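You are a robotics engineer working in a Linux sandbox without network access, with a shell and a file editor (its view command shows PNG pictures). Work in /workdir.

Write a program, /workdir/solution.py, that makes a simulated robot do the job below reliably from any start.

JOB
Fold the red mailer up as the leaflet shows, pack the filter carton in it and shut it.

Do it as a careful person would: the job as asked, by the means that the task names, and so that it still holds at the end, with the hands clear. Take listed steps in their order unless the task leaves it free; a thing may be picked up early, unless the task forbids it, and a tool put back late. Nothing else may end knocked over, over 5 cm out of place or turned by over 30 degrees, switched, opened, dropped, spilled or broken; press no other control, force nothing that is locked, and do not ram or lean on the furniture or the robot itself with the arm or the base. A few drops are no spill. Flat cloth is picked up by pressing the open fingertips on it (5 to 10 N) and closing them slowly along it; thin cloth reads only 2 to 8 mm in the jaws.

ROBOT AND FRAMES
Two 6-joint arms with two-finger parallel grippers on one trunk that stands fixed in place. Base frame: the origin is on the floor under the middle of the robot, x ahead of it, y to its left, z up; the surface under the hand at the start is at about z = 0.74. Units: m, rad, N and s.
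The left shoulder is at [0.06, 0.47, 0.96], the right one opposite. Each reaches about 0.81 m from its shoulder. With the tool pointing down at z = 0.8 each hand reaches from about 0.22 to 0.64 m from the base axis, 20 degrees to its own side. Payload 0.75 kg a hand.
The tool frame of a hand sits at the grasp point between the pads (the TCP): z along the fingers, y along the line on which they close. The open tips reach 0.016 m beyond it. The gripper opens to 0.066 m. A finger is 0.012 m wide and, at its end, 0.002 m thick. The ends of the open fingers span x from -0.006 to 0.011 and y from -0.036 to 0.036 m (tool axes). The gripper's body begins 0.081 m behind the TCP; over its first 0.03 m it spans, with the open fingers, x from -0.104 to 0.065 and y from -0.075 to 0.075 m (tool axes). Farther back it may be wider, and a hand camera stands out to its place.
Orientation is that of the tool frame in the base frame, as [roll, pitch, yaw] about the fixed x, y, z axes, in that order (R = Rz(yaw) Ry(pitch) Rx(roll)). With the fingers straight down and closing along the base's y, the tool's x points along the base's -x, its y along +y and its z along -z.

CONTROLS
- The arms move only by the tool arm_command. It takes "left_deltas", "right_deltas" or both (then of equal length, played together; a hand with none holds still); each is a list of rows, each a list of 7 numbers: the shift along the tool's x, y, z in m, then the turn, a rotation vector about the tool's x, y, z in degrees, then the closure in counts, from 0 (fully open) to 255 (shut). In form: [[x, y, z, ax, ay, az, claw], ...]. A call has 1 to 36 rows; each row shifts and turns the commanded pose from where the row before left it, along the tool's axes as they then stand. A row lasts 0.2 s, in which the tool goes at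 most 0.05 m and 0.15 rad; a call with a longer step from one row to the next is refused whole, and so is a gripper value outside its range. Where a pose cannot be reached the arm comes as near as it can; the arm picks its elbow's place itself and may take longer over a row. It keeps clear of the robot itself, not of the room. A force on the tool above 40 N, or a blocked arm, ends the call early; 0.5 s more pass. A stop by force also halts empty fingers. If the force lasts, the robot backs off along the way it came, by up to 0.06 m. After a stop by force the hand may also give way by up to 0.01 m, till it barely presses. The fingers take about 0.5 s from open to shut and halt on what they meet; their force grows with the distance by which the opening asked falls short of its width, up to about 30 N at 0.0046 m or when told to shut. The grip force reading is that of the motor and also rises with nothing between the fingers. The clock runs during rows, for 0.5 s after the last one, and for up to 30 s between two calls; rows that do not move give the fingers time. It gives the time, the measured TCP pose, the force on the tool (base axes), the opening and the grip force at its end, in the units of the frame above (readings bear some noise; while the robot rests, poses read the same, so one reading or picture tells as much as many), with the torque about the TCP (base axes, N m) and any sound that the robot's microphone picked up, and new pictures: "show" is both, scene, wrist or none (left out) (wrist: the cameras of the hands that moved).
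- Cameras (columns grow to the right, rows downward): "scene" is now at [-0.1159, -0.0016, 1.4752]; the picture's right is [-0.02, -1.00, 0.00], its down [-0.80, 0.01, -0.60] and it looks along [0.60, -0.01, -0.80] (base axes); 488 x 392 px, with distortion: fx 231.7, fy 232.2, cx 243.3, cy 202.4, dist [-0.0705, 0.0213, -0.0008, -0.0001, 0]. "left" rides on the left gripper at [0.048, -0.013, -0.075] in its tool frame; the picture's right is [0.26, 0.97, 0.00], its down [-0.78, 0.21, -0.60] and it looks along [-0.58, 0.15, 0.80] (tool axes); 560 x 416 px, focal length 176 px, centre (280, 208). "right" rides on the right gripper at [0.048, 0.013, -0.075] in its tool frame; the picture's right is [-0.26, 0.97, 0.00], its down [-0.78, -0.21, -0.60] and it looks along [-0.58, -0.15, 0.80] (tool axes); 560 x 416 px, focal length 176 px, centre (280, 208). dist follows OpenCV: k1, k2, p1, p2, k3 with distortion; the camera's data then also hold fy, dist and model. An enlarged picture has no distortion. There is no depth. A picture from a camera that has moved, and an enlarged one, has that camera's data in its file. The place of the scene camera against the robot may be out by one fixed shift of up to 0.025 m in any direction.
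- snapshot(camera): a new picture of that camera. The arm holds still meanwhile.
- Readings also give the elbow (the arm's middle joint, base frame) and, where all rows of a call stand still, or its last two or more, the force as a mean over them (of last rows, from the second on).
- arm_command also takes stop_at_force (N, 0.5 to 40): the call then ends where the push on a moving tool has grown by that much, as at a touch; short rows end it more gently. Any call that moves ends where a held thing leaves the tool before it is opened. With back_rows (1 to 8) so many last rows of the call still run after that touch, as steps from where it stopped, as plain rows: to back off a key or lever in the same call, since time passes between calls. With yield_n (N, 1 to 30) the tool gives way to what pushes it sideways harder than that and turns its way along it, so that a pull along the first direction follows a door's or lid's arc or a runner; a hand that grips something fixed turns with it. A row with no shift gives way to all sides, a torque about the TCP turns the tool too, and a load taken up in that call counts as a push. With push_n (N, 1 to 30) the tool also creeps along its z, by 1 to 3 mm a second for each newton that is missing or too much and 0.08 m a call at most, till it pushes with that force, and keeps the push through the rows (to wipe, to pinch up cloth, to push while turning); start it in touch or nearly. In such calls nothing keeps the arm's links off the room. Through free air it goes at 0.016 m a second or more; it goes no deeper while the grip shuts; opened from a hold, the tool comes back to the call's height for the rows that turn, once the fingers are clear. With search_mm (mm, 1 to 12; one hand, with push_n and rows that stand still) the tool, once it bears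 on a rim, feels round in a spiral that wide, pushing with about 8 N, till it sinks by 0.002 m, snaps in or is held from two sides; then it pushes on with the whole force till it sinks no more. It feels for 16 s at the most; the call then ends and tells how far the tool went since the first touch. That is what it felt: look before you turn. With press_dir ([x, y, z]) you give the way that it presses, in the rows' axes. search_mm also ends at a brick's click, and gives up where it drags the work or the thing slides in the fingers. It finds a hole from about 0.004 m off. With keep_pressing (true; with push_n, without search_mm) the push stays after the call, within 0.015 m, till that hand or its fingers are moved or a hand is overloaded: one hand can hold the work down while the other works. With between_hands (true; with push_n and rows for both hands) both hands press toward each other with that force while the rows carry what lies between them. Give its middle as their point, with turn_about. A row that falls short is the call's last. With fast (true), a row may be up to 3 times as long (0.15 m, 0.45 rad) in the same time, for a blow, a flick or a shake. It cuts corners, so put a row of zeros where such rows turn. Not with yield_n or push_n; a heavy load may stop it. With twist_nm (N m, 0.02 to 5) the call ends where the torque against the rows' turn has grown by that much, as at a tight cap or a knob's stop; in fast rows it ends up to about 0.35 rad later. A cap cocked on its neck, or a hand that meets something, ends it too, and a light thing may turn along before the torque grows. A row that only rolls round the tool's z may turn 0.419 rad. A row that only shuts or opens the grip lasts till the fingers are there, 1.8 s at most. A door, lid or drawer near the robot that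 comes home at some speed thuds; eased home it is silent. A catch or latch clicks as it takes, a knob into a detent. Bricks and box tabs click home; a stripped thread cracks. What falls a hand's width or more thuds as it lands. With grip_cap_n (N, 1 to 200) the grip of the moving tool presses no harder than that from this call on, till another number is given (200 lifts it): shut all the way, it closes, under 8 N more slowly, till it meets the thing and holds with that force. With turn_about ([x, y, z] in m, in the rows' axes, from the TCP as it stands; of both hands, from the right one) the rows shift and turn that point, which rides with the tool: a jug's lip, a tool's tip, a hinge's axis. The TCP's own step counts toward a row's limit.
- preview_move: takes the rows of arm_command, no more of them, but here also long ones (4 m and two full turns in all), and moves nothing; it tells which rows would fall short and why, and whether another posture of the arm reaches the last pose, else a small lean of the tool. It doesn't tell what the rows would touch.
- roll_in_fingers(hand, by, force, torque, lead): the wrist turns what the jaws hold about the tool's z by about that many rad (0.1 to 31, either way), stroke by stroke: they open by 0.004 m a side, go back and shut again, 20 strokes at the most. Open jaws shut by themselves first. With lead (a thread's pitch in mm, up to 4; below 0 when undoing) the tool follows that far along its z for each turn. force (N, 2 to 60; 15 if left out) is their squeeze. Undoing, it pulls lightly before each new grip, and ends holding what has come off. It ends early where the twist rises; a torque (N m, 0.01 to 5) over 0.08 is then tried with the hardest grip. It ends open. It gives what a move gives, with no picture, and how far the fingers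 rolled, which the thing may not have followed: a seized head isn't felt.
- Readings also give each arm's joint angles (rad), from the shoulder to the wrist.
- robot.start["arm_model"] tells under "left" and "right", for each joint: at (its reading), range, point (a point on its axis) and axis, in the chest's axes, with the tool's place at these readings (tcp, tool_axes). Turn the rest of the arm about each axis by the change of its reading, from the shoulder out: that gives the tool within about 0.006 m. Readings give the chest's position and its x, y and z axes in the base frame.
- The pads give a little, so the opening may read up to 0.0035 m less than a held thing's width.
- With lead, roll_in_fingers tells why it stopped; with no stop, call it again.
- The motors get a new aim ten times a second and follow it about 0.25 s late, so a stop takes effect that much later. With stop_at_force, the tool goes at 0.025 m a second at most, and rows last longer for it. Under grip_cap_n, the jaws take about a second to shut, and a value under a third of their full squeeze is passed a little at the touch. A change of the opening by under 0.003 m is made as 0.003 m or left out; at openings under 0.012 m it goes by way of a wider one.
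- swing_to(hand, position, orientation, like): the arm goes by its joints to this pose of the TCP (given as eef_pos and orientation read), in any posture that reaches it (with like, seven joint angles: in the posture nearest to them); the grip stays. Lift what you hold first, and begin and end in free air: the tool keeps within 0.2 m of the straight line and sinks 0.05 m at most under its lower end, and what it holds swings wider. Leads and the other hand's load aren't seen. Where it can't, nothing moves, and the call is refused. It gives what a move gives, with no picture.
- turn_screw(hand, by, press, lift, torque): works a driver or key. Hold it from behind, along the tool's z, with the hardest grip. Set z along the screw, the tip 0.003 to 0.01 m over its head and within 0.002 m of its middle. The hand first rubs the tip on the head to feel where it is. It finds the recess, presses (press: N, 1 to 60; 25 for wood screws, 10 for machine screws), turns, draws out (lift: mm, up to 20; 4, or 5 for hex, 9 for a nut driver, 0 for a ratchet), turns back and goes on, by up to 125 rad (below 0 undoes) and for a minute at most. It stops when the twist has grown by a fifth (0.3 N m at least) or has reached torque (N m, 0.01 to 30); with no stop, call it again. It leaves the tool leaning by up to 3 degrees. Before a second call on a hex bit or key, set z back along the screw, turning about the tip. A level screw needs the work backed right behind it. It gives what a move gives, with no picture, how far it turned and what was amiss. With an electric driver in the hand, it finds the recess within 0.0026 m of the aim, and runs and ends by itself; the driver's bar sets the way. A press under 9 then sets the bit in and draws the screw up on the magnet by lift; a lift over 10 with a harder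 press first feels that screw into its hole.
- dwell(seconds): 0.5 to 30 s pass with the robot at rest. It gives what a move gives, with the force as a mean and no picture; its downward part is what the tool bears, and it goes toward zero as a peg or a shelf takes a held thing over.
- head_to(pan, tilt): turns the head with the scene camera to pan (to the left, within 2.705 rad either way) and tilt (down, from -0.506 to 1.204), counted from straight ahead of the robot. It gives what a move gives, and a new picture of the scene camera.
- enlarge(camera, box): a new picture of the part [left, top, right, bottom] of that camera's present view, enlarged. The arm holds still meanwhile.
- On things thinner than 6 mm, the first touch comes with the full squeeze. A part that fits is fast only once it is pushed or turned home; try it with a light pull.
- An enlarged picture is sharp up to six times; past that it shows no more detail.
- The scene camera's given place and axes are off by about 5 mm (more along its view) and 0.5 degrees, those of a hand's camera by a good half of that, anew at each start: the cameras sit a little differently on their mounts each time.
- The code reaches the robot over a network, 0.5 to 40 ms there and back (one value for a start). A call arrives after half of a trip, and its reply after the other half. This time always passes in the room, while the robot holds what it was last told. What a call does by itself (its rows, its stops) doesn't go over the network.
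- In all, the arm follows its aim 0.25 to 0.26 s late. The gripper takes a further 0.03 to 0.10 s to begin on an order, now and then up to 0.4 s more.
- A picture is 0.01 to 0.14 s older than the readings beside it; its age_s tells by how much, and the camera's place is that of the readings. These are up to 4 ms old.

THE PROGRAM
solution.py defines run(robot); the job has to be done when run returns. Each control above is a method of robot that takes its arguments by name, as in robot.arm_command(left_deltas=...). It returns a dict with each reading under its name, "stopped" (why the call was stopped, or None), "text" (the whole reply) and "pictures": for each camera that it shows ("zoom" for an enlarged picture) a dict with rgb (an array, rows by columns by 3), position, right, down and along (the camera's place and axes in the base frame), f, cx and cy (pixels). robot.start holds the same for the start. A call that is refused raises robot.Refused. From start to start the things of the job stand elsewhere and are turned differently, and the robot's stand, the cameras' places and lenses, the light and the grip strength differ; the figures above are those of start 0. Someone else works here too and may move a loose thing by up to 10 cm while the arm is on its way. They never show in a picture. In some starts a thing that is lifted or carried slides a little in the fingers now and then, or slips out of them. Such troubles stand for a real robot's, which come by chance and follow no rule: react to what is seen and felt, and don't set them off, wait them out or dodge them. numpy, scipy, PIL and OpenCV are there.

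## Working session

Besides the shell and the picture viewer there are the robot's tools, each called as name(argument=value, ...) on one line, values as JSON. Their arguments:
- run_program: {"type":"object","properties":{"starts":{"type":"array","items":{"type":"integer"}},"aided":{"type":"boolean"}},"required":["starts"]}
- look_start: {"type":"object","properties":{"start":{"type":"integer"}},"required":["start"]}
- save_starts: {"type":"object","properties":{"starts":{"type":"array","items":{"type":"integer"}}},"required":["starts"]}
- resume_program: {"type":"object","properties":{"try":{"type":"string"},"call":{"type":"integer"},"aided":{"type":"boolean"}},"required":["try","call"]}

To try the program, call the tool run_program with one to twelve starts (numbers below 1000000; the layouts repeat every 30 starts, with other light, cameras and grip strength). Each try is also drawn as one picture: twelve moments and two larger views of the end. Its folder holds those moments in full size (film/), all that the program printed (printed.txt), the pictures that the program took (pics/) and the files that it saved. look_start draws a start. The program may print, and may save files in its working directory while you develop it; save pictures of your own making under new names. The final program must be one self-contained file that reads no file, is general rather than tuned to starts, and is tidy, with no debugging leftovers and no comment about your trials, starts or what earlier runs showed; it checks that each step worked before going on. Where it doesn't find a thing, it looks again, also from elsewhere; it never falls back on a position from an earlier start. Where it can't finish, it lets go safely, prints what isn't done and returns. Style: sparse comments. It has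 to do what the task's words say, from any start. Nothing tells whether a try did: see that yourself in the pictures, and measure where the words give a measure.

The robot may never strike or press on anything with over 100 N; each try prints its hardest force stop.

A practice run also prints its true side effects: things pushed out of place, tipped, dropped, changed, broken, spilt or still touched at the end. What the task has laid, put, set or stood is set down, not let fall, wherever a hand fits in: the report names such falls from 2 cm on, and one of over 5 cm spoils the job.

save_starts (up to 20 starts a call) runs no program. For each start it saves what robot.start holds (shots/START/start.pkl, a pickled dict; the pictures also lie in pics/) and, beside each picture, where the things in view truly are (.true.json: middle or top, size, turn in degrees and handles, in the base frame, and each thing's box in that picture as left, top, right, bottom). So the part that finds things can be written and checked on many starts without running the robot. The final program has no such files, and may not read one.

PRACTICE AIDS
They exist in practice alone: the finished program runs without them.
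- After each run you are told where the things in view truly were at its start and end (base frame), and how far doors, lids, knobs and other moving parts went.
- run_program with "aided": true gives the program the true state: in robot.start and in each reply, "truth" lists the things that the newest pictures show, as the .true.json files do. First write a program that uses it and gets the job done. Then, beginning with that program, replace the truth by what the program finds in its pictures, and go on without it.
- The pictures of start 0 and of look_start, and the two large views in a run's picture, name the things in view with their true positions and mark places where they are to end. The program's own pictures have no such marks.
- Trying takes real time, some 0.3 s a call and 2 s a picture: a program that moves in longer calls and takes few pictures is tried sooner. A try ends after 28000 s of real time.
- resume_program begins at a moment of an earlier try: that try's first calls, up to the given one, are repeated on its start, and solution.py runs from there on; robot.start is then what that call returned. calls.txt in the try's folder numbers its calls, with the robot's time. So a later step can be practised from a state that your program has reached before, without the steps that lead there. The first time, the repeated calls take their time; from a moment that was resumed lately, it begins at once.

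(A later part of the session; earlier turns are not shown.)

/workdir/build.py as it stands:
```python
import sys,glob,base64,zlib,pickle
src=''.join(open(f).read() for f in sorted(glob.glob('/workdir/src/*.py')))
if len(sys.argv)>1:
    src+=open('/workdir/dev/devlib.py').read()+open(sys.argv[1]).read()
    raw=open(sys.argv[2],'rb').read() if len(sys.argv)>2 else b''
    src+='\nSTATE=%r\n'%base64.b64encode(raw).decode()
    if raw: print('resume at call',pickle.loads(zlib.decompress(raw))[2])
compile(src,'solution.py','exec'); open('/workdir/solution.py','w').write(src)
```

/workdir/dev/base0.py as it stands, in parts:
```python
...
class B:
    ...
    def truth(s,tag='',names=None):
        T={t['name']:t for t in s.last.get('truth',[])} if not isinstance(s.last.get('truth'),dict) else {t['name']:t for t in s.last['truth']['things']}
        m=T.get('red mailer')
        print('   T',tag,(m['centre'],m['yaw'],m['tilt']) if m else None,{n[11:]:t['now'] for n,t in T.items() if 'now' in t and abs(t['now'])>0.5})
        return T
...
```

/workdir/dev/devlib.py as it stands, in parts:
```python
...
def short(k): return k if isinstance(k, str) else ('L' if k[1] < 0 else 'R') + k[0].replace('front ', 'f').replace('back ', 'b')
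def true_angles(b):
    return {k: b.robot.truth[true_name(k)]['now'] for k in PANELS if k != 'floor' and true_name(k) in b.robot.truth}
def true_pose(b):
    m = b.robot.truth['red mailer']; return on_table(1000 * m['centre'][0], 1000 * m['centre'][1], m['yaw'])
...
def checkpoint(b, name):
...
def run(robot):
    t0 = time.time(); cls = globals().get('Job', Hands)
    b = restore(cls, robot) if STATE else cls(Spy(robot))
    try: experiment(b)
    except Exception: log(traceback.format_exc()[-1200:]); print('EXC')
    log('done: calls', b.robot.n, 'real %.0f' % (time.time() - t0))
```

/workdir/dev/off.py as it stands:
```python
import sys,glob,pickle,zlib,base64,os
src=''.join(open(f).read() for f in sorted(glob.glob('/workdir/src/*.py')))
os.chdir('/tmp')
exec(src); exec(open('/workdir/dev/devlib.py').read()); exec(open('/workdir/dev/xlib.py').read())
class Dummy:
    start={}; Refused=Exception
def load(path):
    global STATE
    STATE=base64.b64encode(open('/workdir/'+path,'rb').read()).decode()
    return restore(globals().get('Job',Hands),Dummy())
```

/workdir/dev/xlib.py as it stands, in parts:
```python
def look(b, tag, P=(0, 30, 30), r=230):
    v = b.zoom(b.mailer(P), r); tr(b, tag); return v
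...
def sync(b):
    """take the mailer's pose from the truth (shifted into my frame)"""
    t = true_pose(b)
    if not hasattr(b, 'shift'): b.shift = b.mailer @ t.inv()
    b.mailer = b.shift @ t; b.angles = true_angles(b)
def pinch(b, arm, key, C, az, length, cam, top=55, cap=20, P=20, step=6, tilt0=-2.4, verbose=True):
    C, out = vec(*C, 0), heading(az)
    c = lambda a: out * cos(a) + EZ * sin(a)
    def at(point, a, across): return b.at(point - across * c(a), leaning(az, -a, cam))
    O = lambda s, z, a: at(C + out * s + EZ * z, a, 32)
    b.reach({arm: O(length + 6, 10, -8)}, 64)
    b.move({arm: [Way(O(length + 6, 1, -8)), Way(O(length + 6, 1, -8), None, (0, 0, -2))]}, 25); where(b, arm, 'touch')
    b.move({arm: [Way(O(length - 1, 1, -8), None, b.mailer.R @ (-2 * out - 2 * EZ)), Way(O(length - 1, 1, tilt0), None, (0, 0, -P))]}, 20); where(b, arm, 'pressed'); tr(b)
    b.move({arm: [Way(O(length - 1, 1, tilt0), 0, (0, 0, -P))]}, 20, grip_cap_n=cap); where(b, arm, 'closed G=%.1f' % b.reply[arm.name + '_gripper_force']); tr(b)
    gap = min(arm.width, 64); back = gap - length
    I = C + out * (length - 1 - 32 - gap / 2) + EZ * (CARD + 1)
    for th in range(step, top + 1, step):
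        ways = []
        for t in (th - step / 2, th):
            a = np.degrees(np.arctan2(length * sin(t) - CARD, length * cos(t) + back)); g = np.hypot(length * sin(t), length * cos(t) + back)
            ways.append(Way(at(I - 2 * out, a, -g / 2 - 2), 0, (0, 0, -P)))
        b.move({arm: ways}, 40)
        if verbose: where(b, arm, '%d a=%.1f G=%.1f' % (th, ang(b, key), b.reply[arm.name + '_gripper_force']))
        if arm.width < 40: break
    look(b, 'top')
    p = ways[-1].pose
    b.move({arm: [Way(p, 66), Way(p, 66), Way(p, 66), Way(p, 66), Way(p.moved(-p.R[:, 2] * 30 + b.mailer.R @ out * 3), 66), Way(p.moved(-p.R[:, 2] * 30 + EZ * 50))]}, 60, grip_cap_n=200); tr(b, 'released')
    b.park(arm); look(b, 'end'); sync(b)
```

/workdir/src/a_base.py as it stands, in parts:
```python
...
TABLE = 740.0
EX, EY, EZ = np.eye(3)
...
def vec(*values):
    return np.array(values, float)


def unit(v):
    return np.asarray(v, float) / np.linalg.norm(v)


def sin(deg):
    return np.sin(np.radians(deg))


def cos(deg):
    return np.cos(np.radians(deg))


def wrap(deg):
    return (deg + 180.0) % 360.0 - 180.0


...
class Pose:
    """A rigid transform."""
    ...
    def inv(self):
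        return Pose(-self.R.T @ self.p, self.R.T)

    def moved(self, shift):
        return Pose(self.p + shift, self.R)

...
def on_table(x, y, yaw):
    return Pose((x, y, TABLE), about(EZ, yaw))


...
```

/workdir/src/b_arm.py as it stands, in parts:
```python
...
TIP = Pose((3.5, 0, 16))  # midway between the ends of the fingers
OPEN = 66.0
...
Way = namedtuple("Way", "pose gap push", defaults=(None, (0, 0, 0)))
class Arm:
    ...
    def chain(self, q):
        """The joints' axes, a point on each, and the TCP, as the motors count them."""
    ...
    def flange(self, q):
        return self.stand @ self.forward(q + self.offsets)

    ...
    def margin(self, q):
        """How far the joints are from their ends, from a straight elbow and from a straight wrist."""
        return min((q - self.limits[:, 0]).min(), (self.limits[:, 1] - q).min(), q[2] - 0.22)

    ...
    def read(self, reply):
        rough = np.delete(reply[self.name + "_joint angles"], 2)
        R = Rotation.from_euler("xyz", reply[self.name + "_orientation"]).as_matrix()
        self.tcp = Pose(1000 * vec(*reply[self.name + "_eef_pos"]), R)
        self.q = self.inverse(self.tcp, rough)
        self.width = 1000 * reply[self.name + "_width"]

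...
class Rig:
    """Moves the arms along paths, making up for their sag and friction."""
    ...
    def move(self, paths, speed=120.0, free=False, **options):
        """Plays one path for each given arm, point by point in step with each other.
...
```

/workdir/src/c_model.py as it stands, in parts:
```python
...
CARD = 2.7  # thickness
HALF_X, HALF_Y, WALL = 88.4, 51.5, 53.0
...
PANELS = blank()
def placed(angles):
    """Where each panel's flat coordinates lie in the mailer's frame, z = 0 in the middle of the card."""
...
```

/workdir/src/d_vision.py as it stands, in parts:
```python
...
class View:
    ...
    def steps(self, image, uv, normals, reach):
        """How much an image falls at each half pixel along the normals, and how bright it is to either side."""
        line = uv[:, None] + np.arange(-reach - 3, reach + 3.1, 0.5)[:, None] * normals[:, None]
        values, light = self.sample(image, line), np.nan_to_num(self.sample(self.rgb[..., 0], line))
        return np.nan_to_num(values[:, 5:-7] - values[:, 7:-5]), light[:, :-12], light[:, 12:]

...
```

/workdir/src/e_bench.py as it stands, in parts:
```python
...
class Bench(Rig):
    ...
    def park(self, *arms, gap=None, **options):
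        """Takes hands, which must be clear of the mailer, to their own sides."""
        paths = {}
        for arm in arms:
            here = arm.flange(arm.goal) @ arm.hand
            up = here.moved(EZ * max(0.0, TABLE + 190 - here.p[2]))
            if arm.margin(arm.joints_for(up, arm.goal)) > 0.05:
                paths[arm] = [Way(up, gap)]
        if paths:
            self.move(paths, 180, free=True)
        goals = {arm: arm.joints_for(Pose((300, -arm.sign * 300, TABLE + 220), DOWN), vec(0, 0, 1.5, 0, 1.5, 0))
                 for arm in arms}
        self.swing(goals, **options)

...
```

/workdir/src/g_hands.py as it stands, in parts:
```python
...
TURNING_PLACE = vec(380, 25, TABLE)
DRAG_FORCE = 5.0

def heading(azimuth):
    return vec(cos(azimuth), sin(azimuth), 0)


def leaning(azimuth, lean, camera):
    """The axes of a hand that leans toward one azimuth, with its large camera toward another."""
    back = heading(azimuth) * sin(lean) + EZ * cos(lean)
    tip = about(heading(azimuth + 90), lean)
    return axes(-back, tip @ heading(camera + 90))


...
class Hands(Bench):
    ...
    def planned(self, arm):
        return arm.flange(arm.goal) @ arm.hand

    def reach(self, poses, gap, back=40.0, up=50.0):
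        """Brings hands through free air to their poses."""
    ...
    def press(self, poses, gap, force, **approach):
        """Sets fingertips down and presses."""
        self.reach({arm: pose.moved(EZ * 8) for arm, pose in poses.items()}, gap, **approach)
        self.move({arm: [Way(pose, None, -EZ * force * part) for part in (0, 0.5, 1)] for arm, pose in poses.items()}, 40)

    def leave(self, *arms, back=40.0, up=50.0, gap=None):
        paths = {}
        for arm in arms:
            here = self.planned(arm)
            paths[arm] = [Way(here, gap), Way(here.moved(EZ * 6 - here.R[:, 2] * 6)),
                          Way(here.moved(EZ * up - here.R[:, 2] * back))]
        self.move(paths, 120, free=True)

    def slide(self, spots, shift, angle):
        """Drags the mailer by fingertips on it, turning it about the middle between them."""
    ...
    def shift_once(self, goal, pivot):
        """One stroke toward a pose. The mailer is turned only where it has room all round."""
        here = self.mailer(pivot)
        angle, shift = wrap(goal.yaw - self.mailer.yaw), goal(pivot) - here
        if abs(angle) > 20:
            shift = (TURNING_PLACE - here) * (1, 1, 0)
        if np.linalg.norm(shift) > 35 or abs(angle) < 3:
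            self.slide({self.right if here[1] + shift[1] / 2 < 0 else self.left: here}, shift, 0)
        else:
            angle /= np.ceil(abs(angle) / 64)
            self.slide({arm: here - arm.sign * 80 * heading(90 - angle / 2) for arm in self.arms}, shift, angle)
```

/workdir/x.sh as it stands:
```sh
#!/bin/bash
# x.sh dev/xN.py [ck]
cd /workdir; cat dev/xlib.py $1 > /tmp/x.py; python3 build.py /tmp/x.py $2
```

resume_program(try="021_start19", call=75, aided=true)

```text
start 19: the program ran to its end; ended at 147 s after 12 calls; force stops 0; side effects: none; picture: runs/022_start19/film.png
truly, at the start (base frame, m): red mailer middle [0.371, -0.014, 0.741], turned -3.0 degrees; filter carton middle [0.377, -0.326, 0.754], turned 134.0 degrees; red mailer inside top [0.372, -0.01, 0.743], turned -3.0 degrees; red mailer back wall middle [0.375, 0.065, 0.741], turned to -0.0 degrees (shut 90.0, open 0.0); red mailer lid middle [0.379, 0.141, 0.741], turned to -0.0 degrees (shut 90.0, open 0.0); red mailer left back ear middle [0.268, 0.068, 0.741], turned to 0.0 degrees (shut 90.0, open 0.0); red mailer left lid wing middle [0.283, 0.146, 0.741], turned to 0.0 degrees (shut 90.0, open 0.0); red mailer left outer wall middle [0.257, -0.008, 0.741], turned to -0.0 degrees (shut 90.0, open 0.0); red mailer right back ear middle [0.482, 0.058, 0.741], turned to 0.0 degrees (shut 90.0, open 0.0); red mailer right lid wing middle [0.475, 0.137, 0.741], turned to 0.0 degrees (shut 90.0, open 0.0); red mailer tuck flap middle [0.383, 0.213, 0.741], turned to -0.0 degrees (shut 90.0, open 0.0); red mailer left wall top middle [0.227, -0.006, 0.741], turned to -0.0 degrees (shut 90.0, open 0.0); red mailer right outer wall middle [0.486, -0.019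, 0.741], turned to -0.0 degrees (shut 90.0, open 0.0); red mailer front wall middle [0.368, -0.091, 0.741], turned to 0.0 degrees (shut 90.0, open 0.0); red mailer left inner wall middle [0.198, -0.005, 0.741], turned to -0.0 degrees (shut 90.0, open 0.0); red mailer left front ear middle [0.26, -0.085, 0.741], turned to -0.0 degrees (shut 90.0, open 0.0)
truly, at the end (base frame, m): red mailer middle [0.38, 0.002, 0.742], turned -3.0 degrees; filter carton middle [0.377, -0.326, 0.754], turned 134.0 degrees; red mailer inside top [0.38, 0.006, 0.743], turned -3.0 degrees; red mailer front wall middle [0.376, -0.076, 0.746], turned to 9.5 degrees (shut 90.0, open 0.0); red mailer left front ear middle [0.269, -0.069, 0.746], turned to 0.1 degrees (shut 90.0, open 0.0); red mailer right front ear middle [0.483, -0.08, 0.746], turned to 0.3 degrees (shut 90.0, open 0.0); red mailer left outer wall middle [0.265, 0.008, 0.742], turned to 0.7 degrees (shut 90.0, open 0.0); red mailer left wall top middle [0.235, 0.009, 0.742], turned to 0.0 degrees (shut 90.0, open 0.0); red mailer right outer wall middle [0.495, -0.004, 0.742], turned to 0.3 degrees (shut 90.0, open 0.0); red mailer back wall middle [0.384, 0.08, 0.742], turned to 0.0 degrees (shut 90.0, open 0.0); red mailer left inner wall middle [0.206, 0.011, 0.743], turned to 0.0 degrees (shut 90.0, open 0.0); red mailer left back ear middle [0.277, 0.084, 0.742], turned to 0.6 degrees (shut 90.0, open 0.0); red mailer right wall top middle [0.525, -0.006, 0.742], turned to -0.1 degrees (shut 90.0, open 0.0); red mailer right back ear middle [0.491, 0.072, 0.742], turned to 0.5 degrees (shut 90.0, open 0.0); red mailer right inner wall middle [0.554, -0.008, 0.742], turned to -0.1 degrees (shut 90.0, open 0.0);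 red mailer lid middle [0.388, 0.156, 0.742], turned to -0.1 degrees (shut 90.0, open 0.0)
truly, parts that move: red mailer back wall turns from 90 (shut) to 0 (open) degrees: -0 at the start, -0 to 0.1 on the way, 0 at the end; red mailer lid turns from 90 (shut) to 0 (open) degrees: -0 at the start, -0.1 to 0.1 on the way, -0.1 at the end; red mailer left back ear turns from 90 (shut) to 0 (open) degrees: 0 at the start, 0 to 0.6 on the way, 0.6 at the end; red mailer left lid wing turns from 90 (shut) to 0 (open) degrees: 0 at the start, 0 to 0.6 on the way, 0.6 at the end; red mailer left outer wall turns from 90 (shut) to 0 (open) degrees: -0 at the start, -0 to 0.7 on the way, 0.7 at the end; red mailer right back ear turns from 90 (shut) to 0 (open) degrees: 0 at the start, 0 to 0.5 on the way, 0.5 at the end; red mailer right lid wing turns from 90 (shut) to 0 (open) degrees: 0 at the start, 0 to 0.5 on the way, 0.5 at the end; red mailer tuck flap turns from 90 (shut) to 0 (open) degrees: -0 at the start, -0 to 0.1 on the way, 0.1 at the end
EXC
```

```bash
cd /workdir; cat $(ls -d runs/* | tail -1)/log.txt
```

```text
------ ('front', (-40, -51.5), -90, 53, 0, 48, 22, 24)
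[78] touch right at [-41.7 -78.1   5.1] err [-1.7  0.7 -0.4] F [-6.2, -6.9, 6.8] w 64.1
[79] pressed right at [-40.9 -76.    1.8] err [-0.9 -4.5 -0.5] F [-5.1, -7.9, 21.5] w 63.6
[79]  | box [379.  -1. 741.] -3.0 0  
[80] closed G=18.9 right at [-40.6 -75.1   1.7] err [-0.6 -3.5 -0.6] F [-3.0, -6.8, 23.7] w 59.4
[80]  | box [379.  -1. 741.] -3.0 0  
[81] 6 a=5.6 G=18.3 right at [-40.8 -75.    4.2] err [-0.8 -3.5 -1. ] F [-6.0, -9.1, 21.3] w 59.1
[82] 12 a=11.7 G=17.6 right at [-40.6 -74.9   7.3] err [-0.6 -3.8 -0.8] F [-5.6, -11.3, 22.8] w 58.8
[83] 18 a=17.8 G=16.9 right at [-40.5 -74.1  10.1] err [-0.5 -3.6 -1. ] F [-5.9, -12.8, 21.9] w 58.0
[84] 24 a=20.1 G=19.9 right at [-40.2 -74.5  11.9] err [-0.2 -5.  -2.1] F [-4.9, -13.3, 22.6] w 50.1
[85] 30 a=25.4 G=19.9 right at [-40.2 -73.7  13.9] err [-0.2 -5.4 -2.8] F [-6.2, -18.1, 24.8] w 50.1
[86] 36 a=31.0 G=18.7 right at [-40.2 -72.2  16.3] err [-0.2 -5.4 -3. ] F [-8.4, -21.7, 26.2] w 50.1
the right arm cannot reach where it has to go
   STOPPED 87 stopped in row 3 (right hand): the held thing left the tool; the commanded pose is now the measured one
n self.play(steps, free, lead=speed < 100, **options)
           ~~~~~~~~~^^^^^^^^^^^^^^^^^^^^^^^^^^^^^^^^^^^^^^^^^^
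  File "solution.py", line 275, in play
    raise Failure(f"the {arm.name} arm cannot reach where it has to go")
<run_path>.Failure: the right arm cannot reach where it has to go

During handling of the above exception, another exception occurred:

Traceback (most recent call last):
  File "solution.py", line 854, in run
    try: experiment(b)
         ~~~~~~~~~~^^^
  File "solution.py", line 894, in experiment
    log(e); b.park(a[0], gap=66, grip_cap_n=200); look(b, 'x'); sync(b)
            ~~~~~~^^^^^^^^^^^^^^^^^^^^^^^^^^^^^^
  File "solution.py", line 626, in park
    self.swing(goals, **options)
    ~~~~~~~~~~^^^^^^^^^^^^^^^^^^
  File "solution.py", line 264, in swing
    return self.play(steps, True, **options)
           ~~~~~~~~~^^^^^^^^^^^^^^^^^^^^^^^^
  File "solution.py", line 293, in play
    self.send(rows, options)
    ~~~~~~~~~^^^^^^^^^^^^^^^
  File "solution.py", line 323, in send
    raise Stopped(reply["stopped"] or short[0])
<run_path>.Stopped: stopped in row 3 (right hand): the held thing left the tool; the commanded pose is now the measured one

done: calls 87 real 31
```

```bash
cd /workdir
cat > dev/dry.py <<'EOF'
import sys
exec(open('/workdir/dev/off.py').read())
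from scipy.spatial import cKDTree
exec(open('/workdir/'+sys.argv[1]).read())
def boxpts(x,y,z,step=9):
    g=np.stack(np.meshgrid(*[np.linspace(a,b,max(2,int((b-a)/step)+1)) for a,b in (x,y,z)]),-1).reshape(-1,3); return g
BODY=np.concatenate([boxpts((-25,25),(-75,75),(-111,-81)),boxpts((-104,-25),(-21,21),(-140,-81)),boxpts((30,65),(-25,25),(-100,-65)),boxpts((-25,25),(-30,30),(-215,-111),15)])-TIP.p
def fingers(gap):
    out=[]
    for d in np.r_[0:30:3,30:98:7]:
        e=min(d,70); x0,x1=-1.3-0.31*e,8.4+0.2*e; t=2+0.4*e
        for s in (-1,1):
            for x in np.linspace(x0,x1,4):
                for y in (0,t/2,t): out.append((x,s*(gap/2+y),16-d))
    return np.array(out)-TIP.p
def cloud(arm,q=None,gap=None):
    q=arm.goal if q is None else q; P=arm.flange(q)@arm.hand
    _,pts,_=arm.chain(q+arm.offsets); e,w=arm.stand(pts[2]),arm.stand(pts[3])
    fore=np.linspace(w,e,12); fore=np.concatenate([fore+d for d in np.r_[np.eye(3),-np.eye(3)]*25])
    return P(fingers(arm.gap if gap is None else gap)), np.concatenate([P(BODY),fore])
def card_dist(b,pts,angles):
    best=(1e9,None); L=b.mailer.inv()(pts)
    for name,fr in placed(angles).items():
        l=fr.inv()(L); poly=np.array(PANELS[name].corners,np.float32)
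        lo,hi=poly.min(0),poly.max(0)
        near=np.linalg.norm(np.c_[np.maximum(0,np.maximum(lo-l[:,:2],l[:,:2]-hi)),l[:,2]],axis=1)
        for i in np.argsort(near)[:25]:
            d=np.hypot(max(0,-cv2.pointPolygonTest(poly,(float(l[i,0]),float(l[i,1])),True)),l[i,2])-CARD/2
            if d<best[0]: best=(d,name)
    return best
b=load(sys.argv[2]); cls=type(b)
log=lambda *a: print(*a); tr=where=lambda *a,**k: None; look=lambda *a,**k: None; sync=lambda *a: None; checkpoint=lambda *a: None; ang=lambda *a: 0
import inspect
def play(self,steps,free,lead=False,**o):
    n=len(next(iter(steps.values()))); hh=1e9; txt=''; st={a:dict(m=9,dq=0,z=1e9,x=1e9,c=(1e9,None),f=(1e9,None)) for a in steps}
    for k in range(n):
        for a,p in steps.items():
            s=st[a]; s['m']=min(s['m'],a.margin(p[k][0])); s['dq']=max(s['dq'],np.abs(p[k][0]-a.goal).max())
            a.goal=a.q=p[k][0]; a.gap=p[k][1]; a.push=p[k][2]; a.width=max(a.gap,52)
        if k%2==0 or k==n-1:
            C={a:cloud(a) for a in self.arms}
            hh=min(hh,cKDTree(np.concatenate(C[self.left])).query(np.concatenate(C[self.right]))[0].min())
            for a in steps:
                s=st[a]; body=C[a][1]; s['z']=min(s['z'],body[:,2].min()-TABLE); low=np.concatenate(C[a]); low=low[low[:,2]<TABLE+60]
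                if len(low): s['x']=min(s['x'],low[:,0].min())
                s['c']=min(s['c'],card_dist(self,body,self.angles),key=lambda v:v[0]); s['f']=min(s['f'],card_dist(self,C[a][0],self.angles),key=lambda v:v[0])
    who='/'.join(f.function for f in inspect.stack()[2:4][::-1])
    for a,s in st.items():
        txt+=f" | {a.name[0]} m={s['m']:.2f}{'!!' if s['m']<.12 else ''} dq={s['dq']:.2f}{'!!' if s['dq']>.35 else ''} z={s['z']:.0f} x={min(s['x'],999):.0f} body={s['c'][0]:.0f}{short(s['c'][1])} fing={s['f'][0]:.0f}{short(s['f'][1])} q={np.round(a.goal[3:],1)}"
    if len(sys.argv)<4 or '!!' in txt or hh<15: print(f"{who[-22:]:22} n={n} hh={hh:.0f}{txt}")
    self.reply={'left_gripper_force':0,'right_gripper_force':0}
cls.play=play; DRY=True
experiment(b)
EOF
python3 - <<'EOF'
s=open('/workdir/src/e_bench.py').read()
s=s.replace("""        paths = {}
        for arm in arms:
            here = arm.flange(arm.goal) @ arm.hand
            up =""","""        paths = {}
        for arm in arms:
            arm.gap = arm.gap if gap is None else gap
            here = arm.flange(arm.goal) @ arm.hand
            up =""").replace("paths[arm] = [Way(up, gap)]","paths[arm] = [Way(up)]")
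open('/workdir/src/e_bench.py','w').write(s)
EOF
cat > src/h_walls.py <<'EOF'


# ---------------------------------------------------------------- folding

def sprung(peak):
    """The angle by which a crease springs back."""
    return min(peak, 4.6 + 0.46 * peak, 68.0)


class Folder(Hands):
    def pry(self, arm, crease, azimuth, length, grip, top=42):
        """Bends a flat flap up a little: one finger stands behind its crease, the other clamps its edge."""
        out, crease = heading(azimuth), vec(*crease, 0)

        def pose(point, tilt, across):
            return self.at(point - across * (out * cos(tilt) + EZ * sin(tilt)), leaning(azimuth, -tilt, 0))

        def outer(distance, z, tilt):
            return pose(crease + out * distance + EZ * z, tilt, gap / 2)

        gap, down = min(64.0, length + 9), -EZ * (grip + 2)
        self.reach({arm: outer(length + 6, 10, -8)}, gap)
        self.move({arm: [Way(outer(length + 6, 1, -8)), Way(outer(length + 6, 1, -8), None, -2 * EZ),
                         Way(outer(length - 1, 1, -8), None, self.mailer.R @ (-2 * out - 2 * EZ)),
                         Way(outer(length - 1, 1, -2.4), None, down)]}, 25)
        self.move({arm: [Way(outer(length - 1, 1, -2.4), 0, down)]}, 20, grip_cap_n=grip)
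        self.note("clamped", arm)
        pivot = crease - out * 3 + EZ * (CARD + 1)
        path = [Way(pose(pivot, angle - 3, -length / 2 - 2), 0, down) for angle in np.linspace(3, top, 14)]
        self.move({arm: path}, 40)
        self.note("pried", arm)
        held = arm.width > length - 7
        last = path[-1].pose
        self.move({arm: [Way(last, OPEN)] * 4 + [Way(last.moved(-last.R[:, 2] * 25 + self.mailer.R @ out * 3))]},
                  60, grip_cap_n=200)
        self.move({arm: [Way(Pose(last.p + EZ * 70, path[0].pose.R))]}, 120, free=True)
        return held

    def arc(self, side, x, angle, lean, radius=46.0, force=0.06):
        """Closed fingers behind the front (-1) or the back wall (1) as it stands at an angle."""
        out = EY * side
        along, normal = out * cos(angle) + EZ * sin(angle), out * sin(angle) - EZ * cos(angle)
        slope = min(112 - lean, 90)
        face = along if angle > slope else out * cos(slope) + EZ * sin(slope)
        corner = vec(x, side * HALF_Y, CARD / 2) + along * WALL - face * (WALL - radius) + normal * CARD / 2
        tip = corner + 2 * (out * cos(lean) - EZ * sin(lean))
        return Way(self.at(tip, leaning(90 * side, lean, 0)), 0, self.mailer.R @ normal * -force * sprung(angle))

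    def fold_front(self, peak):
        self.press({self.left: self.at((-35, 25, CARD), leaning(90, 30, 90))}, 60, 14)
        self.note("holds", self.left)
        R = leaning(-90, 45, 0)
        self.reach({self.right: self.at((-35, -116, 4), R)}, 0)
        self.move({self.right: [Way(self.at((-35, -101, 3), R))]}, 40)
        self.note("under", self.right)
        for part in np.array_split(np.linspace(15, peak, 20), 4):
            self.move({self.right: [self.arc(-1, -35, angle, 45) for angle in part]}, 50)
            self.note("front %d" % part[-1], self.right)
        self.move({self.right: [self.arc(-1, -35, angle, 45, force=0) for angle in np.linspace(peak, 65, 8)]}, 90)
        self.leave(self.left, self.right)

    def fold_back(self, peak):
        self.press({self.right: self.at((-20, -10, CARD), leaning(-90, 20, -90))}, 60, 14, back=10, up=80)
        self.note("holds", self.right)

        def way(y, z, lean):
            return Way(self.at((-20, y, z), leaning(90, lean, 0)))

        self.reach({self.left: way(262, 4, 45).pose}, 0)
        self.move({self.left: [way(247, 3, 45)]}, 40)
        self.note("under", self.left)
        for path in ([way(235, 40, 50), way(205, 75, 60)], [way(160, 95, 75)], [way(110, 85, 80)], [way(75, 60, 70)],
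                     [self.arc(1, -20, 88, 60), self.arc(1, -20, 100, 52), self.arc(1, -20, 112, 45)]):
            self.move({self.left: path}, 70)
            self.note("lid", self.left)
        here = self.planned(self.right)
        self.move({self.right: [Way(here), Way(here.moved(self.mailer.R @ vec(0, -25, 65))),
                                Way(here.moved(self.mailer.R @ vec(0, -200, 90)))]}, 120)
        self.note("let go", self.left)
        for part in np.array_split(np.linspace(117, peak, 8), 2):
            self.move({self.left: [self.arc(1, -20, angle, 45) for angle in part]}, 40)
            self.note("back %d" % part[-1], self.left)
        self.move({self.left: [self.arc(1, -20, angle, 45 + max(0, 110 - angle) / 3, force=0)
                               for angle in np.linspace(peak, 65, 8)]}, 90)
        self.note("released", self.left)
        self.leave(self.left, back=70, up=20)
EOF
sed -i "s/globals().get('Job', Hands)/globals().get('Job', Folder)/" dev/devlib.py; sed -i "s/globals().get('Job',Hands)/globals().get('Job',Folder)/" dev/off.py
python3 - <<'EOF'
s=open('/workdir/dev/xlib.py').read()
s=s[:s.index('def pinch')]+'''DRY = False
def note(b, tag, arm=None):
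    if DRY: return
    m = b.robot.truth['red mailer']; txt = ''
    if arm:
        g = b.planned(arm); B = b.mailer.inv()
        txt = f"{arm.name[0]} {B(arm.pose.p)} err{B.R @ (arm.pose.p - g.p)} F{B.R @ vec(*b.reply[arm.name + '_force'])} w{arm.width:.1f}"
    t = b.mailer.inv() @ b.shift @ true_pose(b); now = true_angles(b); old = getattr(b, 'noted', {}); b.noted = {**now, **{k: v for k, v in old.items() if abs(now[k] - v) < 1}}
    log(f"[{b.robot.n}] {tag} {txt} | d{t.p[:2]} {t.yaw:.0f} z{m['centre'][2]*1000-740:.0f} t{m['tilt']}", ' '.join(f"{short(k)}={v:.0f}" for k, v in now.items() if abs(v - old.get(k, 0)) >= 1))
Rig.note = note
def bring(b, goal, pivot=vec(0, 40, CARD)):
    if DRY: b.mailer = goal; return
    for k in range(6):
        if abs(wrap(goal.yaw - b.mailer.yaw)) < 5 and np.linalg.norm(goal.p - b.mailer.p) < 12: break
        b.shift_once(goal, pivot); look(b, 'stroke'); sync(b)
    b.park(*b.arms)
'''
open('/workdir/dev/xlib.py','w').write(s)
s=open('/workdir/src/g_hands.py').read()
s=s.replace("""            self.slide({arm: here - arm.sign * 80 * heading(90 - angle / 2) for arm in self.arms}, shift, angle)""","""            angle += np.sign(angle) * min(14, abs(angle))
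            self.slide({arm: here - arm.sign * 84 * heading(90 - angle / 2) for arm in self.arms}, shift, angle)""").replace("abs(angle) / 64","abs(angle) / 62").replace("DRAG_FORCE = 5.0","DRAG_FORCE = 4.0")
s=s.replace("""here}, shift, 0)""","""here}, shift + 5 * unit(shift), 0)""")
open('/workdir/src/g_hands.py','w').write(s)
EOF
cat > dev/x2.py <<'EOF'
def experiment(b):
    L, R = b.left, b.right
    bring(b, on_table(375, -55, 0))
    log(b.pry(R, (-45, -51.5), -90, 53, 22)); look(b, 'pried'); sync(b); b.angles['front'] = 14
    b.fold_front(152); b.park(R); look(b, 'front done'); sync(b); checkpoint(b, 'front'); b.angles['front'] = 84
    log(b.pry(L, (-20, 204.3), 90, 46.5, 20)); look(b, 'pried'); sync(b)
    b.fold_back(150); b.angles['back'] = 82; b.park(L, R); look(b, 'back done'); sync(b); checkpoint(b, 'back')
EOF
python3 dev/dry.py dev/x2.py runs/021_start19/ck_flat.pkl
```

```text
pry/reach              n=5 hh=318 | r m=0.87 dq=0.10 z=181 x=999 body=178front fing=97front q=[0.1 0.9 0.7]
pry/reach              n=5 hh=322 | r m=0.67 dq=0.05 z=91 x=315 body=89front fing=9front q=[0.1 0.7 0.7]
experiment/pry         n=8 hh=338 | r m=0.60 dq=0.04 z=82 x=313 body=79Lfear fing=-1front q=[0.  0.8 0.8]
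experiment/pry         n=1 hh=338 | r m=0.60 dq=0.00 z=82 x=314 body=79Lfear fing=-1front q=[0.  0.8 0.8]
experiment/pry         n=14 hh=226 | r m=0.18 dq=0.08 z=50 x=309 body=47floor fing=1front q=[-0.3  1.7  1.1]
experiment/pry         n=6 hh=205 | r m=0.16 dq=0.05 z=50 x=309 body=47floor fing=-1floor q=[-0.3  1.8  1.1]
experiment/pry         n=6 hh=210 | r m=0.29 dq=0.17 z=91 x=316 body=88back fing=28floor q=[-0.   1.   0.9]
True
press/reach            n=13 hh=28 | l m=0.70 dq=0.12 z=126 x=999 body=123lid fing=90floor q=[0.5 0.6 2.1]
press/reach            n=5 hh=26 | l m=0.48 dq=0.05 z=41 x=280 body=38lid fing=6floor q=[0.7 0.4 1.9]
fold_front/press       n=3 hh=40 | l m=0.46 dq=0.02 z=33 x=280 body=30lid fing=-1floor q=[0.7 0.4 1.9]
fold_front/reach       n=14 hh=62 | r m=0.76 dq=0.12 z=98 x=999 body=121front fing=61front q=[ 1.3  0.7 -0.8]
fold_front/reach       n=5 hh=138 | r m=0.63 dq=0.07 z=20 x=279 body=82front fing=13front q=[ 1.6  0.7 -1.1]
experiment/fold_front  n=2 hh=123 | r m=0.62 dq=0.02 z=19 x=279 body=70front fing=-0front q=[ 1.7  0.7 -1.1]
experiment/fold_front  n=5 hh=114 | r m=0.63 dq=0.03 z=21 x=278 body=73front fing=-0front q=[ 1.6  0.7 -0.9]
experiment/fold_front  n=5 hh=90 | r m=0.70 dq=0.03 z=49 x=318 body=77front fing=20front q=[ 1.5  0.6 -0.8]
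experiment/fold_front  n=5 hh=65 | r m=0.68 dq=0.02 z=57 x=318 body=66front fing=38floor q=[ 1.5  0.6 -0.7]
experiment/fold_front  n=5 hh=44 | r m=0.60 dq=0.02 z=38 x=318 body=38front fing=19floor q=[ 1.6  0.6 -0.8]
experiment/fold_front  n=8 hh=44 | r m=0.60 dq=0.04 z=38 x=318 body=38front fing=19floor q=[ 1.5  0.6 -0.8]
fold_front/leave       n=6 hh=102 | l m=0.46 dq=0.05 z=33 x=280 body=30lid fing=-1floor q=[0.5 0.6 2.1] | r m=0.72 dq=0.07 z=57 x=319 body=79front fing=30front q=[ 1.2  0.7 -0.5]
experiment/park        n=2 hh=133 | r m=0.96 dq=0.16 z=170 x=999 body=193front fing=138front q=[ 1.   0.8 -0.2]
experiment/park        n=9 hh=140 | r m=0.92 dq=0.11 z=214 x=999 body=235front fing=175front q=[-0.   1.3  0.6]
pry/reach              n=13 hh=247 | l m=0.70 dq=0.11 z=122 x=999 body=119lid fing=82back q=[0.1 0.8 0.6]
pry/reach              n=5 hh=360 | l m=0.73 dq=0.05 z=91 x=340 body=89tuck fing=9tuck q=[0.2 0.6 0.6]
experiment/pry         n=8 hh=372 | l m=0.67 dq=0.06 z=82 x=338 body=79tuck fing=-1tuck q=[0.  0.7 0.7]
experiment/pry         n=1 hh=372 | l m=0.67 dq=0.00 z=82 x=339 body=79tuck fing=-1tuck q=[0.  0.7 0.7]
experiment/pry         n=14 hh=261 | l m=0.32 dq=0.07 z=48 x=334 body=45back fing=1tuck q=[-0.4  1.5  1.1]
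experiment/pry         n=6 hh=240 | l m=0.32 dq=0.04 z=48 x=333 body=45back fing=-1lid q=[-0.4  1.6  1.1]
experiment/pry         n=6 hh=248 | l m=0.42 dq=0.12 z=89 x=341 body=86back fing=26lid q=[-0.   0.9  0.8]
True
press/reach            n=14 hh=129 | r m=0.75 dq=0.11 z=154 x=999 body=124front fing=57front q=[0.3 0.8 2.2]
press/reach            n=5 hh=129 | r m=0.56 dq=0.04 z=65 x=300 body=39front fing=5front q=[0.4 0.6 2.1]
fold_back/press        n=3 hh=148 | r m=0.54 dq=0.02 z=57 x=297 body=31front fing=-1floor q=[0.4 0.6 2. ]
fold_back/reach        n=14 hh=157 | l m=0.78 dq=0.12 z=98 x=999 body=136tuck fing=70tuck q=[ 1.3  0.8 -0.8]
fold_back/reach        n=5 hh=258 | l m=0.65 dq=0.07 z=20 x=294 body=89tuck fing=9tuck q=[ 1.6  0.7 -1.2]
experiment/fold_back   n=2 hh=244 | l m=0.64 dq=0.02 z=19 x=293 body=78tuck fing=-1tuck q=[ 1.6  0.7 -1.1]
experiment/fold_back   n=7 hh=185 | l m=0.67 dq=0.04 z=27 x=294 body=84tuck fing=11tuck q=[ 1.7  0.9 -1.1]
experiment/fold_back   n=4 hh=139 | l m=0.61 dq=0.06 z=48 x=333 body=50tuck fing=76lid q=[ 1.9  1.1 -1.3]
experiment/fold_back   n=4 hh=90 | l m=0.49 dq=0.04 z=28 x=333 body=25tuck fing=65lid q=[ 2.1  1.2 -1.3]
experiment/fold_back   n=4 hh=66 | l m=0.49 dq=0.06 z=23 x=333 body=20lid fing=53lid q=[ 2.1  0.9 -1.2]
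experiment/fold_back   n=6 hh=36 | l m=0.50 dq=0.19 z=26 x=333 body=23lid fing=39floor q=[ 1.4  0.5 -0.4]
experiment/fold_back   n=12 hh=36 | r m=0.54 dq=0.07 z=57 x=297 body=31front fing=-1floor q=[0.5 0.7 1.6]
experiment/fold_back   n=4 hh=222 | l m=0.50 dq=0.01 z=51 x=333 body=48lid fing=31floor q=[ 1.4  0.5 -0.4]
experiment/fold_back   n=4 hh=214 | l m=0.46 dq=0.01 z=40 x=333 body=37lid fing=20floor q=[ 1.4  0.4 -0.4]
experiment/fold_back   n=8 hh=214 | l m=0.46 dq=0.20 z=24 x=294 body=22lid fing=20floor q=[ 2.   0.8 -1.1]
fold_back/leave        n=6 hh=283 | l m=0.51 dq=0.05 z=24 x=294 body=22lid fing=36back q=[ 1.8  0.8 -1. ]
experiment/park        n=3 hh=326 | l m=0.83 dq=0.14 z=111 x=999 body=108tuck fing=53tuck q=[ 1.5  0.8 -0.6] | r m=0.97 dq=0.10 z=180 x=999 body=207front fing=164front q=[0.3 1.  1.8]
experiment/park        n=13 hh=329 | l m=0.96 dq=0.12 z=182 x=999 body=131tuck fing=58tuck q=[-0.   1.2  0.6] | r m=0.92 dq=0.09 z=249 x=999 body=262front fing=201front q=[-0.   1.3  0.6]
```

```bash
cd /workdir; sed -i "s/look(b, 'pried'); sync(b); b.angles\['front'\] = 14/b.park(R); look(b, 'pried'); sync(b); b.angles['front'] = 14/; s/46.5, 20)); look/46.5, 20)); b.park(L); look/" dev/x2.py; sed -i 's/top=42/top=39/' src/h_walls.py; ./x.sh dev/x2.py runs/021_start19/ck_flat.pkl
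```

```text
resume at call 75
```

resume_program(try="021_start19", call=75, aided=true)

```text
start 19: the program ran to its end; ended at 201 s after 39 calls; force stops 1, the hardest at 45 N; side effects: none; picture: runs/023_start19/film.png
truly, at the start (base frame, m): red mailer middle [0.371, -0.014, 0.741], turned -3.0 degrees; filter carton middle [0.377, -0.326, 0.754], turned 134.0 degrees; red mailer inside top [0.372, -0.01, 0.743], turned -3.0 degrees; red mailer back wall middle [0.375, 0.065, 0.741], turned to -0.0 degrees (shut 90.0, open 0.0); red mailer lid middle [0.379, 0.141, 0.741], turned to -0.0 degrees (shut 90.0, open 0.0); red mailer left back ear middle [0.268, 0.068, 0.741], turned to 0.0 degrees (shut 90.0, open 0.0); red mailer left lid wing middle [0.283, 0.146, 0.741], turned to 0.0 degrees (shut 90.0, open 0.0); red mailer left outer wall middle [0.257, -0.008, 0.741], turned to -0.0 degrees (shut 90.0, open 0.0); red mailer right back ear middle [0.482, 0.058, 0.741], turned to 0.0 degrees (shut 90.0, open 0.0); red mailer right lid wing middle [0.475, 0.137, 0.741], turned to 0.0 degrees (shut 90.0, open 0.0); red mailer tuck flap middle [0.383, 0.213, 0.741], turned to -0.0 degrees (shut 90.0, open 0.0); red mailer left wall top middle [0.227, -0.006, 0.741], turned to -0.0 degrees (shut 90.0, open 0.0); red mailer right outer wall middle [0.486, -0.019, 0.741], turned to -0.0 degrees (shut 90.0, open 0.0); red mailer front wall middle [0.368, -0.091, 0.741], turned to 0.0 degrees (shut 90.0, open 0.0); red mailer left inner wall middle [0.198, -0.005, 0.741], turned to -0.0 degrees (shut 90.0, open 0.0); red mailer left front ear middle [0.26, -0.085, 0.741], turned to -0.0 degrees (shut 90.0, open 0.0)
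truly, at the end (base frame, m): red mailer middle [0.374, -0.044, 0.742], turned -3.0 degrees; filter carton middle [0.377, -0.326, 0.754], turned 134.0 degrees; red mailer inside top [0.375, -0.04, 0.743], turned -3.0 degrees; red mailer tuck flap middle [0.386, 0.182, 0.747], turned to 12.9 degrees (shut 90.0, open 0.0); red mailer lid middle [0.382, 0.11, 0.742], turned to -0.1 degrees (shut 90.0, open 0.0); red mailer left lid wing middle [0.286, 0.116, 0.742], turned to 0.6 degrees (shut 90.0, open 0.0); red mailer right lid wing middle [0.478, 0.106, 0.742], turned to 0.6 degrees (shut 90.0, open 0.0); red mailer back wall middle [0.378, 0.034, 0.742], turned to -0.0 degrees (shut 90.0, open 0.0); red mailer left back ear middle [0.271, 0.038, 0.742], turned to 0.6 degrees (shut 90.0, open 0.0); red mailer right back ear middle [0.485, 0.027, 0.742], turned to 0.5 degrees (shut 90.0, open 0.0); red mailer left outer wall middle [0.259, -0.038, 0.742], turned to 0.1 degrees (shut 90.0, open 0.0); hair towel middle [0.376, 0.426, 0.763], its own corners [[0.356, 0.417, 0.745], [0.482, 0.329, 0.748], [0.467, 0.51, 0.745], [0.265, 0.562, 0.745]], 33% lying open; red mailer left wall top middle [0.23, -0.037, 0.742], turned to -0.0 degrees (shut 90.0, open 0.0); red mailer right outer wall middle [0.489, -0.05, 0.742], turned to 0.1 degrees (shut 90.0, open 0.0); red mailer left inner wall middle [0.201, -0.035, 0.742], turned to -0.0 degrees (shut 90.0, open 0.0); red mailer right wall top middle [0.519, -0.051, 0.742], turned to -0.1 degrees (shut 90.0, open 0.0)
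truly, parts that move: red mailer back wall turns from 90 (shut) to 0 (open) degrees: -0 at the start, -0 to 0.2 on the way, -0 at the end; red mailer lid turns from 90 (shut) to 0 (open) degrees: -0 at the start, -0.1 to -0 on the way, -0.1 at the end; red mailer left back ear turns from 90 (shut) to 0 (open) degrees: 0 at the start, 0 to 0.6 on the way, 0.6 at the end; red mailer left lid wing turns from 90 (shut) to 0 (open) degrees: 0 at the start, 0 to 0.6 on the way, 0.6 at the end; red mailer left outer wall turns from 90 (shut) to 0 (open) degrees: -0 at the start, -0 to 0.7 on the way, 0.1 at the end; red mailer right back ear turns from 90 (shut) to 0 (open) degrees: 0 at the start, 0 to 0.5 on the way, 0.5 at the end; red mailer right lid wing turns from 90 (shut) to 0 (open) degrees: 0 at the start, 0 to 0.6 on the way, 0.6 at the end; red mailer tuck flap turns from 90 (shut) to 0 (open) degrees: -0 at the start, -0 to 37.4 on the way, 12.9 at the end
EXC
```

```bash
cd /workdir; cat $(ls -d runs/* | tail -1)/log.txt
```

```text
[81] stroke | box [371. -47. 742.] -3.0 0  
[87] clamped r [-43.7 -76.3   2.1] err[ 1.3 -3.7 -0.2] F[-1.8 -7.6 21.4] w56.6 | d[ 0. -0.] -0 z1 t0 
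[88] pried r [-44.4 -72.1  18.2] err[ 0.6 -0.6 -2.3] F[ -1.3 -11.5  23. ] w50.1 | d[-0.1  2. ] -0 z1 t0 front=36
True
[93] pried | box [373. -39. 742.] -3.0 0  front=13
[96] holds l [-35.3  23.9   6.2] err[-0.3 -1.1  3.5] F[-3.5  5.7 17. ] w59.9 | d[ 0.1 -1. ] -0 z1 t0 front=13
[99] under r [ -35.9 -102.2    2. ] err[-0.9 -1.2 -1. ] F[-1.2 -2.2  2.9] w0.0 | d[ 0.1 -1. ] -0 z1 t0 
[100] front 43 r [-35.  -93.6  24.6] err[ 0.  -4.3 -4.6] F[ -1.4 -10.   -3.2] w0.0 | d[ 0.1 -1. ] -0 z1 t0 front=36
[101] front 79 r [-34.3 -62.7  44.7] err[ 0.7 -0.4 -0.3] F[-2.3 -7.4  3.4] w0.0 | d[ 0.1 -1. ] -0 z1 t0 front=79
[102] front 115 r [-34.8 -33.8  41.4] err[ 0.2  0.2 -0.5] F[-2.3 -5.6  2.7] w0.0 | d[ 0.1 -1. ] -0 z1 t0 front=117
[103] front 152 r [-33.8 -16.2  27. ] err[ 1.2 -3.2  4.2] F[ -9.4 -20.9  19.4] w0.0 | d[0. 0.] -0 z1 t0 front=146 Lfear=-23 Rfear=-23
[108] front done | box [373. -38. 742.] -3.0 0  front=76 Lfear=-13 Rfear=-13?
== checkpoint front at call 108, t=183.9
[112] clamped l [-19.3 224.9   1.8] err[ 0.7  2.8 -0.4] F[-1.1  5.9 22.3] w51.5 | d[ 0. -0.] -0 z2 t0 front=76 Lfear=-13 Rfear=-13
[113] pried l [-19.5 222.7  16.8] err[ 0.5  1.  -1.8] F[-3.1 10.2 21. ] w44.0 | d[ 1.1 -0.9] -0 z2 t0 tuck=37
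   STOPPED 114 stopped in row 1 (left hand): the force on the tool passed its limit at 45 N (the readings are from after the stop); the commanded pose is now the measured one
Traceback (most recent call last):
  File "solution.py", line 942, in run
    try: experiment(b)
         ~~~~~~~~~~^^^
  File "solution.py", line 974, in experiment
    log(b.pry(L, (-20, 204.3), 90, 46.5, 20)); b.park(L); look(b, 'pried'); sync(b)
        ~~~~~^^^^^^^^^^^^^^^^^^^^^^^^^^^^^^^
  File "solution.py", line 820, in pry
    self.move({arm: [Way(last, OPEN)] * 4 + [Way(last.moved(-last.R[:, 2] * 25 + self.mailer.R @ out * 3))]},
    ~~~~~~~~~^^^^^^^^^^^^^^^^^^^^^^^^^^^^^^^^^^^^^^^^^^^^^^^^^^^^^^^^^^^^^^^^^^^^^^^^^^^^^^^^^^^^^^^^^^^^^^^^
  File "solution.py", line 257, in move
    return self.play(steps, free, lead=speed < 100, **options)
           ~~~~~~~~~^^^^^^^^^^^^^^^^^^^^^^^^^^^^^^^^^^^^^^^^^^
  File "solution.py", line 293, in play
    self.send(rows, options)
    ~~~~~~~~~^^^^^^^^^^^^^^^
  File "solution.py", line 323, in send
    raise Stopped(reply["stopped"] or short[0])
<run_path>.Stopped: stopped in row 1 (left hand): the force on the tool passed its limit at 45 N (the readings are from after the stop); the commanded pose is now the measured one

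done: calls 114 real 102
```

```bash
cd /workdir; python3 - <<'EOF'
s=open('/workdir/src/h_walls.py').read()
a=s.index("        self.move({arm: [Way(last, OPEN)] * 4"); e=s.index("        return held")
s=s[:a]+'''        loose = last.moved(EZ * 3)
        self.move({arm: [Way(last, 0), Way(loose, length + 5), Way(loose), Way(loose),
                         Way(loose.moved(-last.R[:, 2] * 25 + self.mailer.R @ out * 3))]}, 60)
        self.move({arm: [Way(Pose(last.p + EZ * 70, path[0].pose.R))]}, 120, free=True, grip_cap_n=200)
'''+s[e:]
open('/workdir/src/h_walls.py','w').write(s)
EOF
cat > dev/x2.py <<'EOF'
def experiment(b):
    L, R = b.left, b.right
    log(b.pry(L, (-20, 204.3), 90, 46.5, 20)); b.park(L); look(b, 'pried'); sync(b)
    b.fold_back(152); b.angles['back'] = 82; b.park(L, R); look(b, 'back done'); sync(b); checkpoint(b, 'back')
EOF
./x.sh dev/x2.py runs/023_start19/ck_front.pkl
```

```text
resume at call 108
```

resume_program(try="023_start19", call=108, aided=true)

```text
start 19: the program ran to its end; ended at 241 s after 29 calls; force stops 0; side effects: none; picture: runs/024_start19/film.png
truly, at the start (base frame, m): red mailer middle [0.371, -0.014, 0.741], turned -3.0 degrees; filter carton middle [0.377, -0.326, 0.754], turned 134.0 degrees; red mailer inside top [0.372, -0.01, 0.743], turned -3.0 degrees; red mailer back wall middle [0.375, 0.065, 0.741], turned to -0.0 degrees (shut 90.0, open 0.0); red mailer lid middle [0.379, 0.141, 0.741], turned to -0.0 degrees (shut 90.0, open 0.0); red mailer left back ear middle [0.268, 0.068, 0.741], turned to 0.0 degrees (shut 90.0, open 0.0); red mailer left lid wing middle [0.283, 0.146, 0.741], turned to 0.0 degrees (shut 90.0, open 0.0); red mailer left outer wall middle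 [0.257, -0.008, 0.741], turned to -0.0 degrees (shut 90.0, open 0.0); red mailer right back ear middle [0.482, 0.058, 0.741], turned to 0.0 degrees (shut 90.0, open 0.0); red mailer right lid wing middle [0.475, 0.137, 0.741], turned to 0.0 degrees (shut 90.0, open 0.0); red mailer tuck flap middle [0.383, 0.213, 0.741], turned to -0.0 degrees (shut 90.0, open 0.0); red mailer left wall top middle [0.227, -0.006, 0.741], turned to -0.0 degrees (shut 90.0, open 0.0); red mailer right outer wall middle [0.486, -0.019, 0.741], turned to -0.0 degrees (shut 90.0, open 0.0); red mailer front wall middle [0.368, -0.091, 0.741], turned to 0.0 degrees (shut 90.0, open 0.0); red mailer left inner wall middle [0.198, -0.005, 0.741], turned to -0.0 degrees (shut 90.0, open 0.0); red mailer left front ear middle [0.26, -0.085, 0.741], turned to -0.0 degrees (shut 90.0, open 0.0)
truly, at the end (base frame, m): red mailer middle [0.373, -0.141, 0.741], turned -1.0 degrees; filter carton middle [0.377, -0.326, 0.754], turned 134.0 degrees; red mailer inside top [0.374, -0.137, 0.743], turned -1.0 degrees; red mailer left front ear middle [0.266, -0.201, 0.764], turned to -12.9 degrees (shut 90.0, open 0.0); red mailer front wall middle [0.372, -0.199, 0.767], turned to 74.8 degrees (shut 90.0, open 0.0); hair towel middle [0.376, 0.426, 0.763], its own corners [[0.356, 0.417, 0.745], [0.482, 0.329, 0.748], [0.467, 0.51, 0.745], [0.265, 0.562, 0.745]], 33% lying open; red mailer left outer wall middle [0.258, -0.138, 0.742], turned to 0.1 degrees (shut 90.0, open 0.0); red mailer left wall top middle [0.229, -0.138, 0.742], turned to -0.0 degrees (shut 90.0, open 0.0); red mailer right front ear middle [0.479, -0.206, 0.764], turned to -12.9 degrees (shut 90.0, open 0.0); red mailer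 left inner wall middle [0.2, -0.137, 0.742], turned to -0.0 degrees (shut 90.0, open 0.0); red mailer left lid wing middle [0.28, -0.024, 0.823], turned to 0.6 degrees (shut 90.0, open 0.0); red mailer left back ear middle [0.268, -0.071, 0.761], turned to 0.6 degrees (shut 90.0, open 0.0); red mailer back wall middle [0.375, -0.072, 0.762], turned to 51.1 degrees (shut 90.0, open 0.0); red mailer lid middle [0.376, -0.026, 0.823], turned to 1.9 degrees (shut 90.0, open 0.0); red mailer tuck flap middle [0.377, 0.012, 0.884], turned to 16.7 degrees (shut 90.0, open 0.0); red mailer right outer wall middle [0.488, -0.143, 0.742], turned to 0.1 degrees (shut 90.0, open 0.0)
truly, parts that move: red mailer back wall turns from 90 (shut) to 0 (open) degrees: -0 at the start, -0.1 to 109.7 on the way, 51.1 at the end; red mailer lid turns from 90 (shut) to 0 (open) degrees: -0 at the start, -5.6 to 14.4 on the way, 1.9 at the end; red mailer left back ear turns from 90 (shut) to 0 (open) degrees: 0 at the start, 0 to 0.6 on the way, 0.6 at the end; red mailer left lid wing turns from 90 (shut) to 0 (open) degrees: 0 at the start, 0 to 0.6 on the way, 0.6 at the end; red mailer left outer wall turns from 90 (shut) to 0 (open) degrees: -0 at the start, -0 to 0.7 on the way, 0.1 at the end; red mailer right back ear turns from 90 (shut) to 0 (open) degrees: 0 at the start, 0 to 0.5 on the way, 0.5 at the end; red mailer right lid wing turns from 90 (shut) to 0 (open) degrees: 0 at the start, 0 to 0.6 on the way, 0.6 at the end; red mailer tuck flap turns from 90 (shut) to 0 (open) degrees: -0 at the start, -0 to 37.1 on the way, 16.7 at the end
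```

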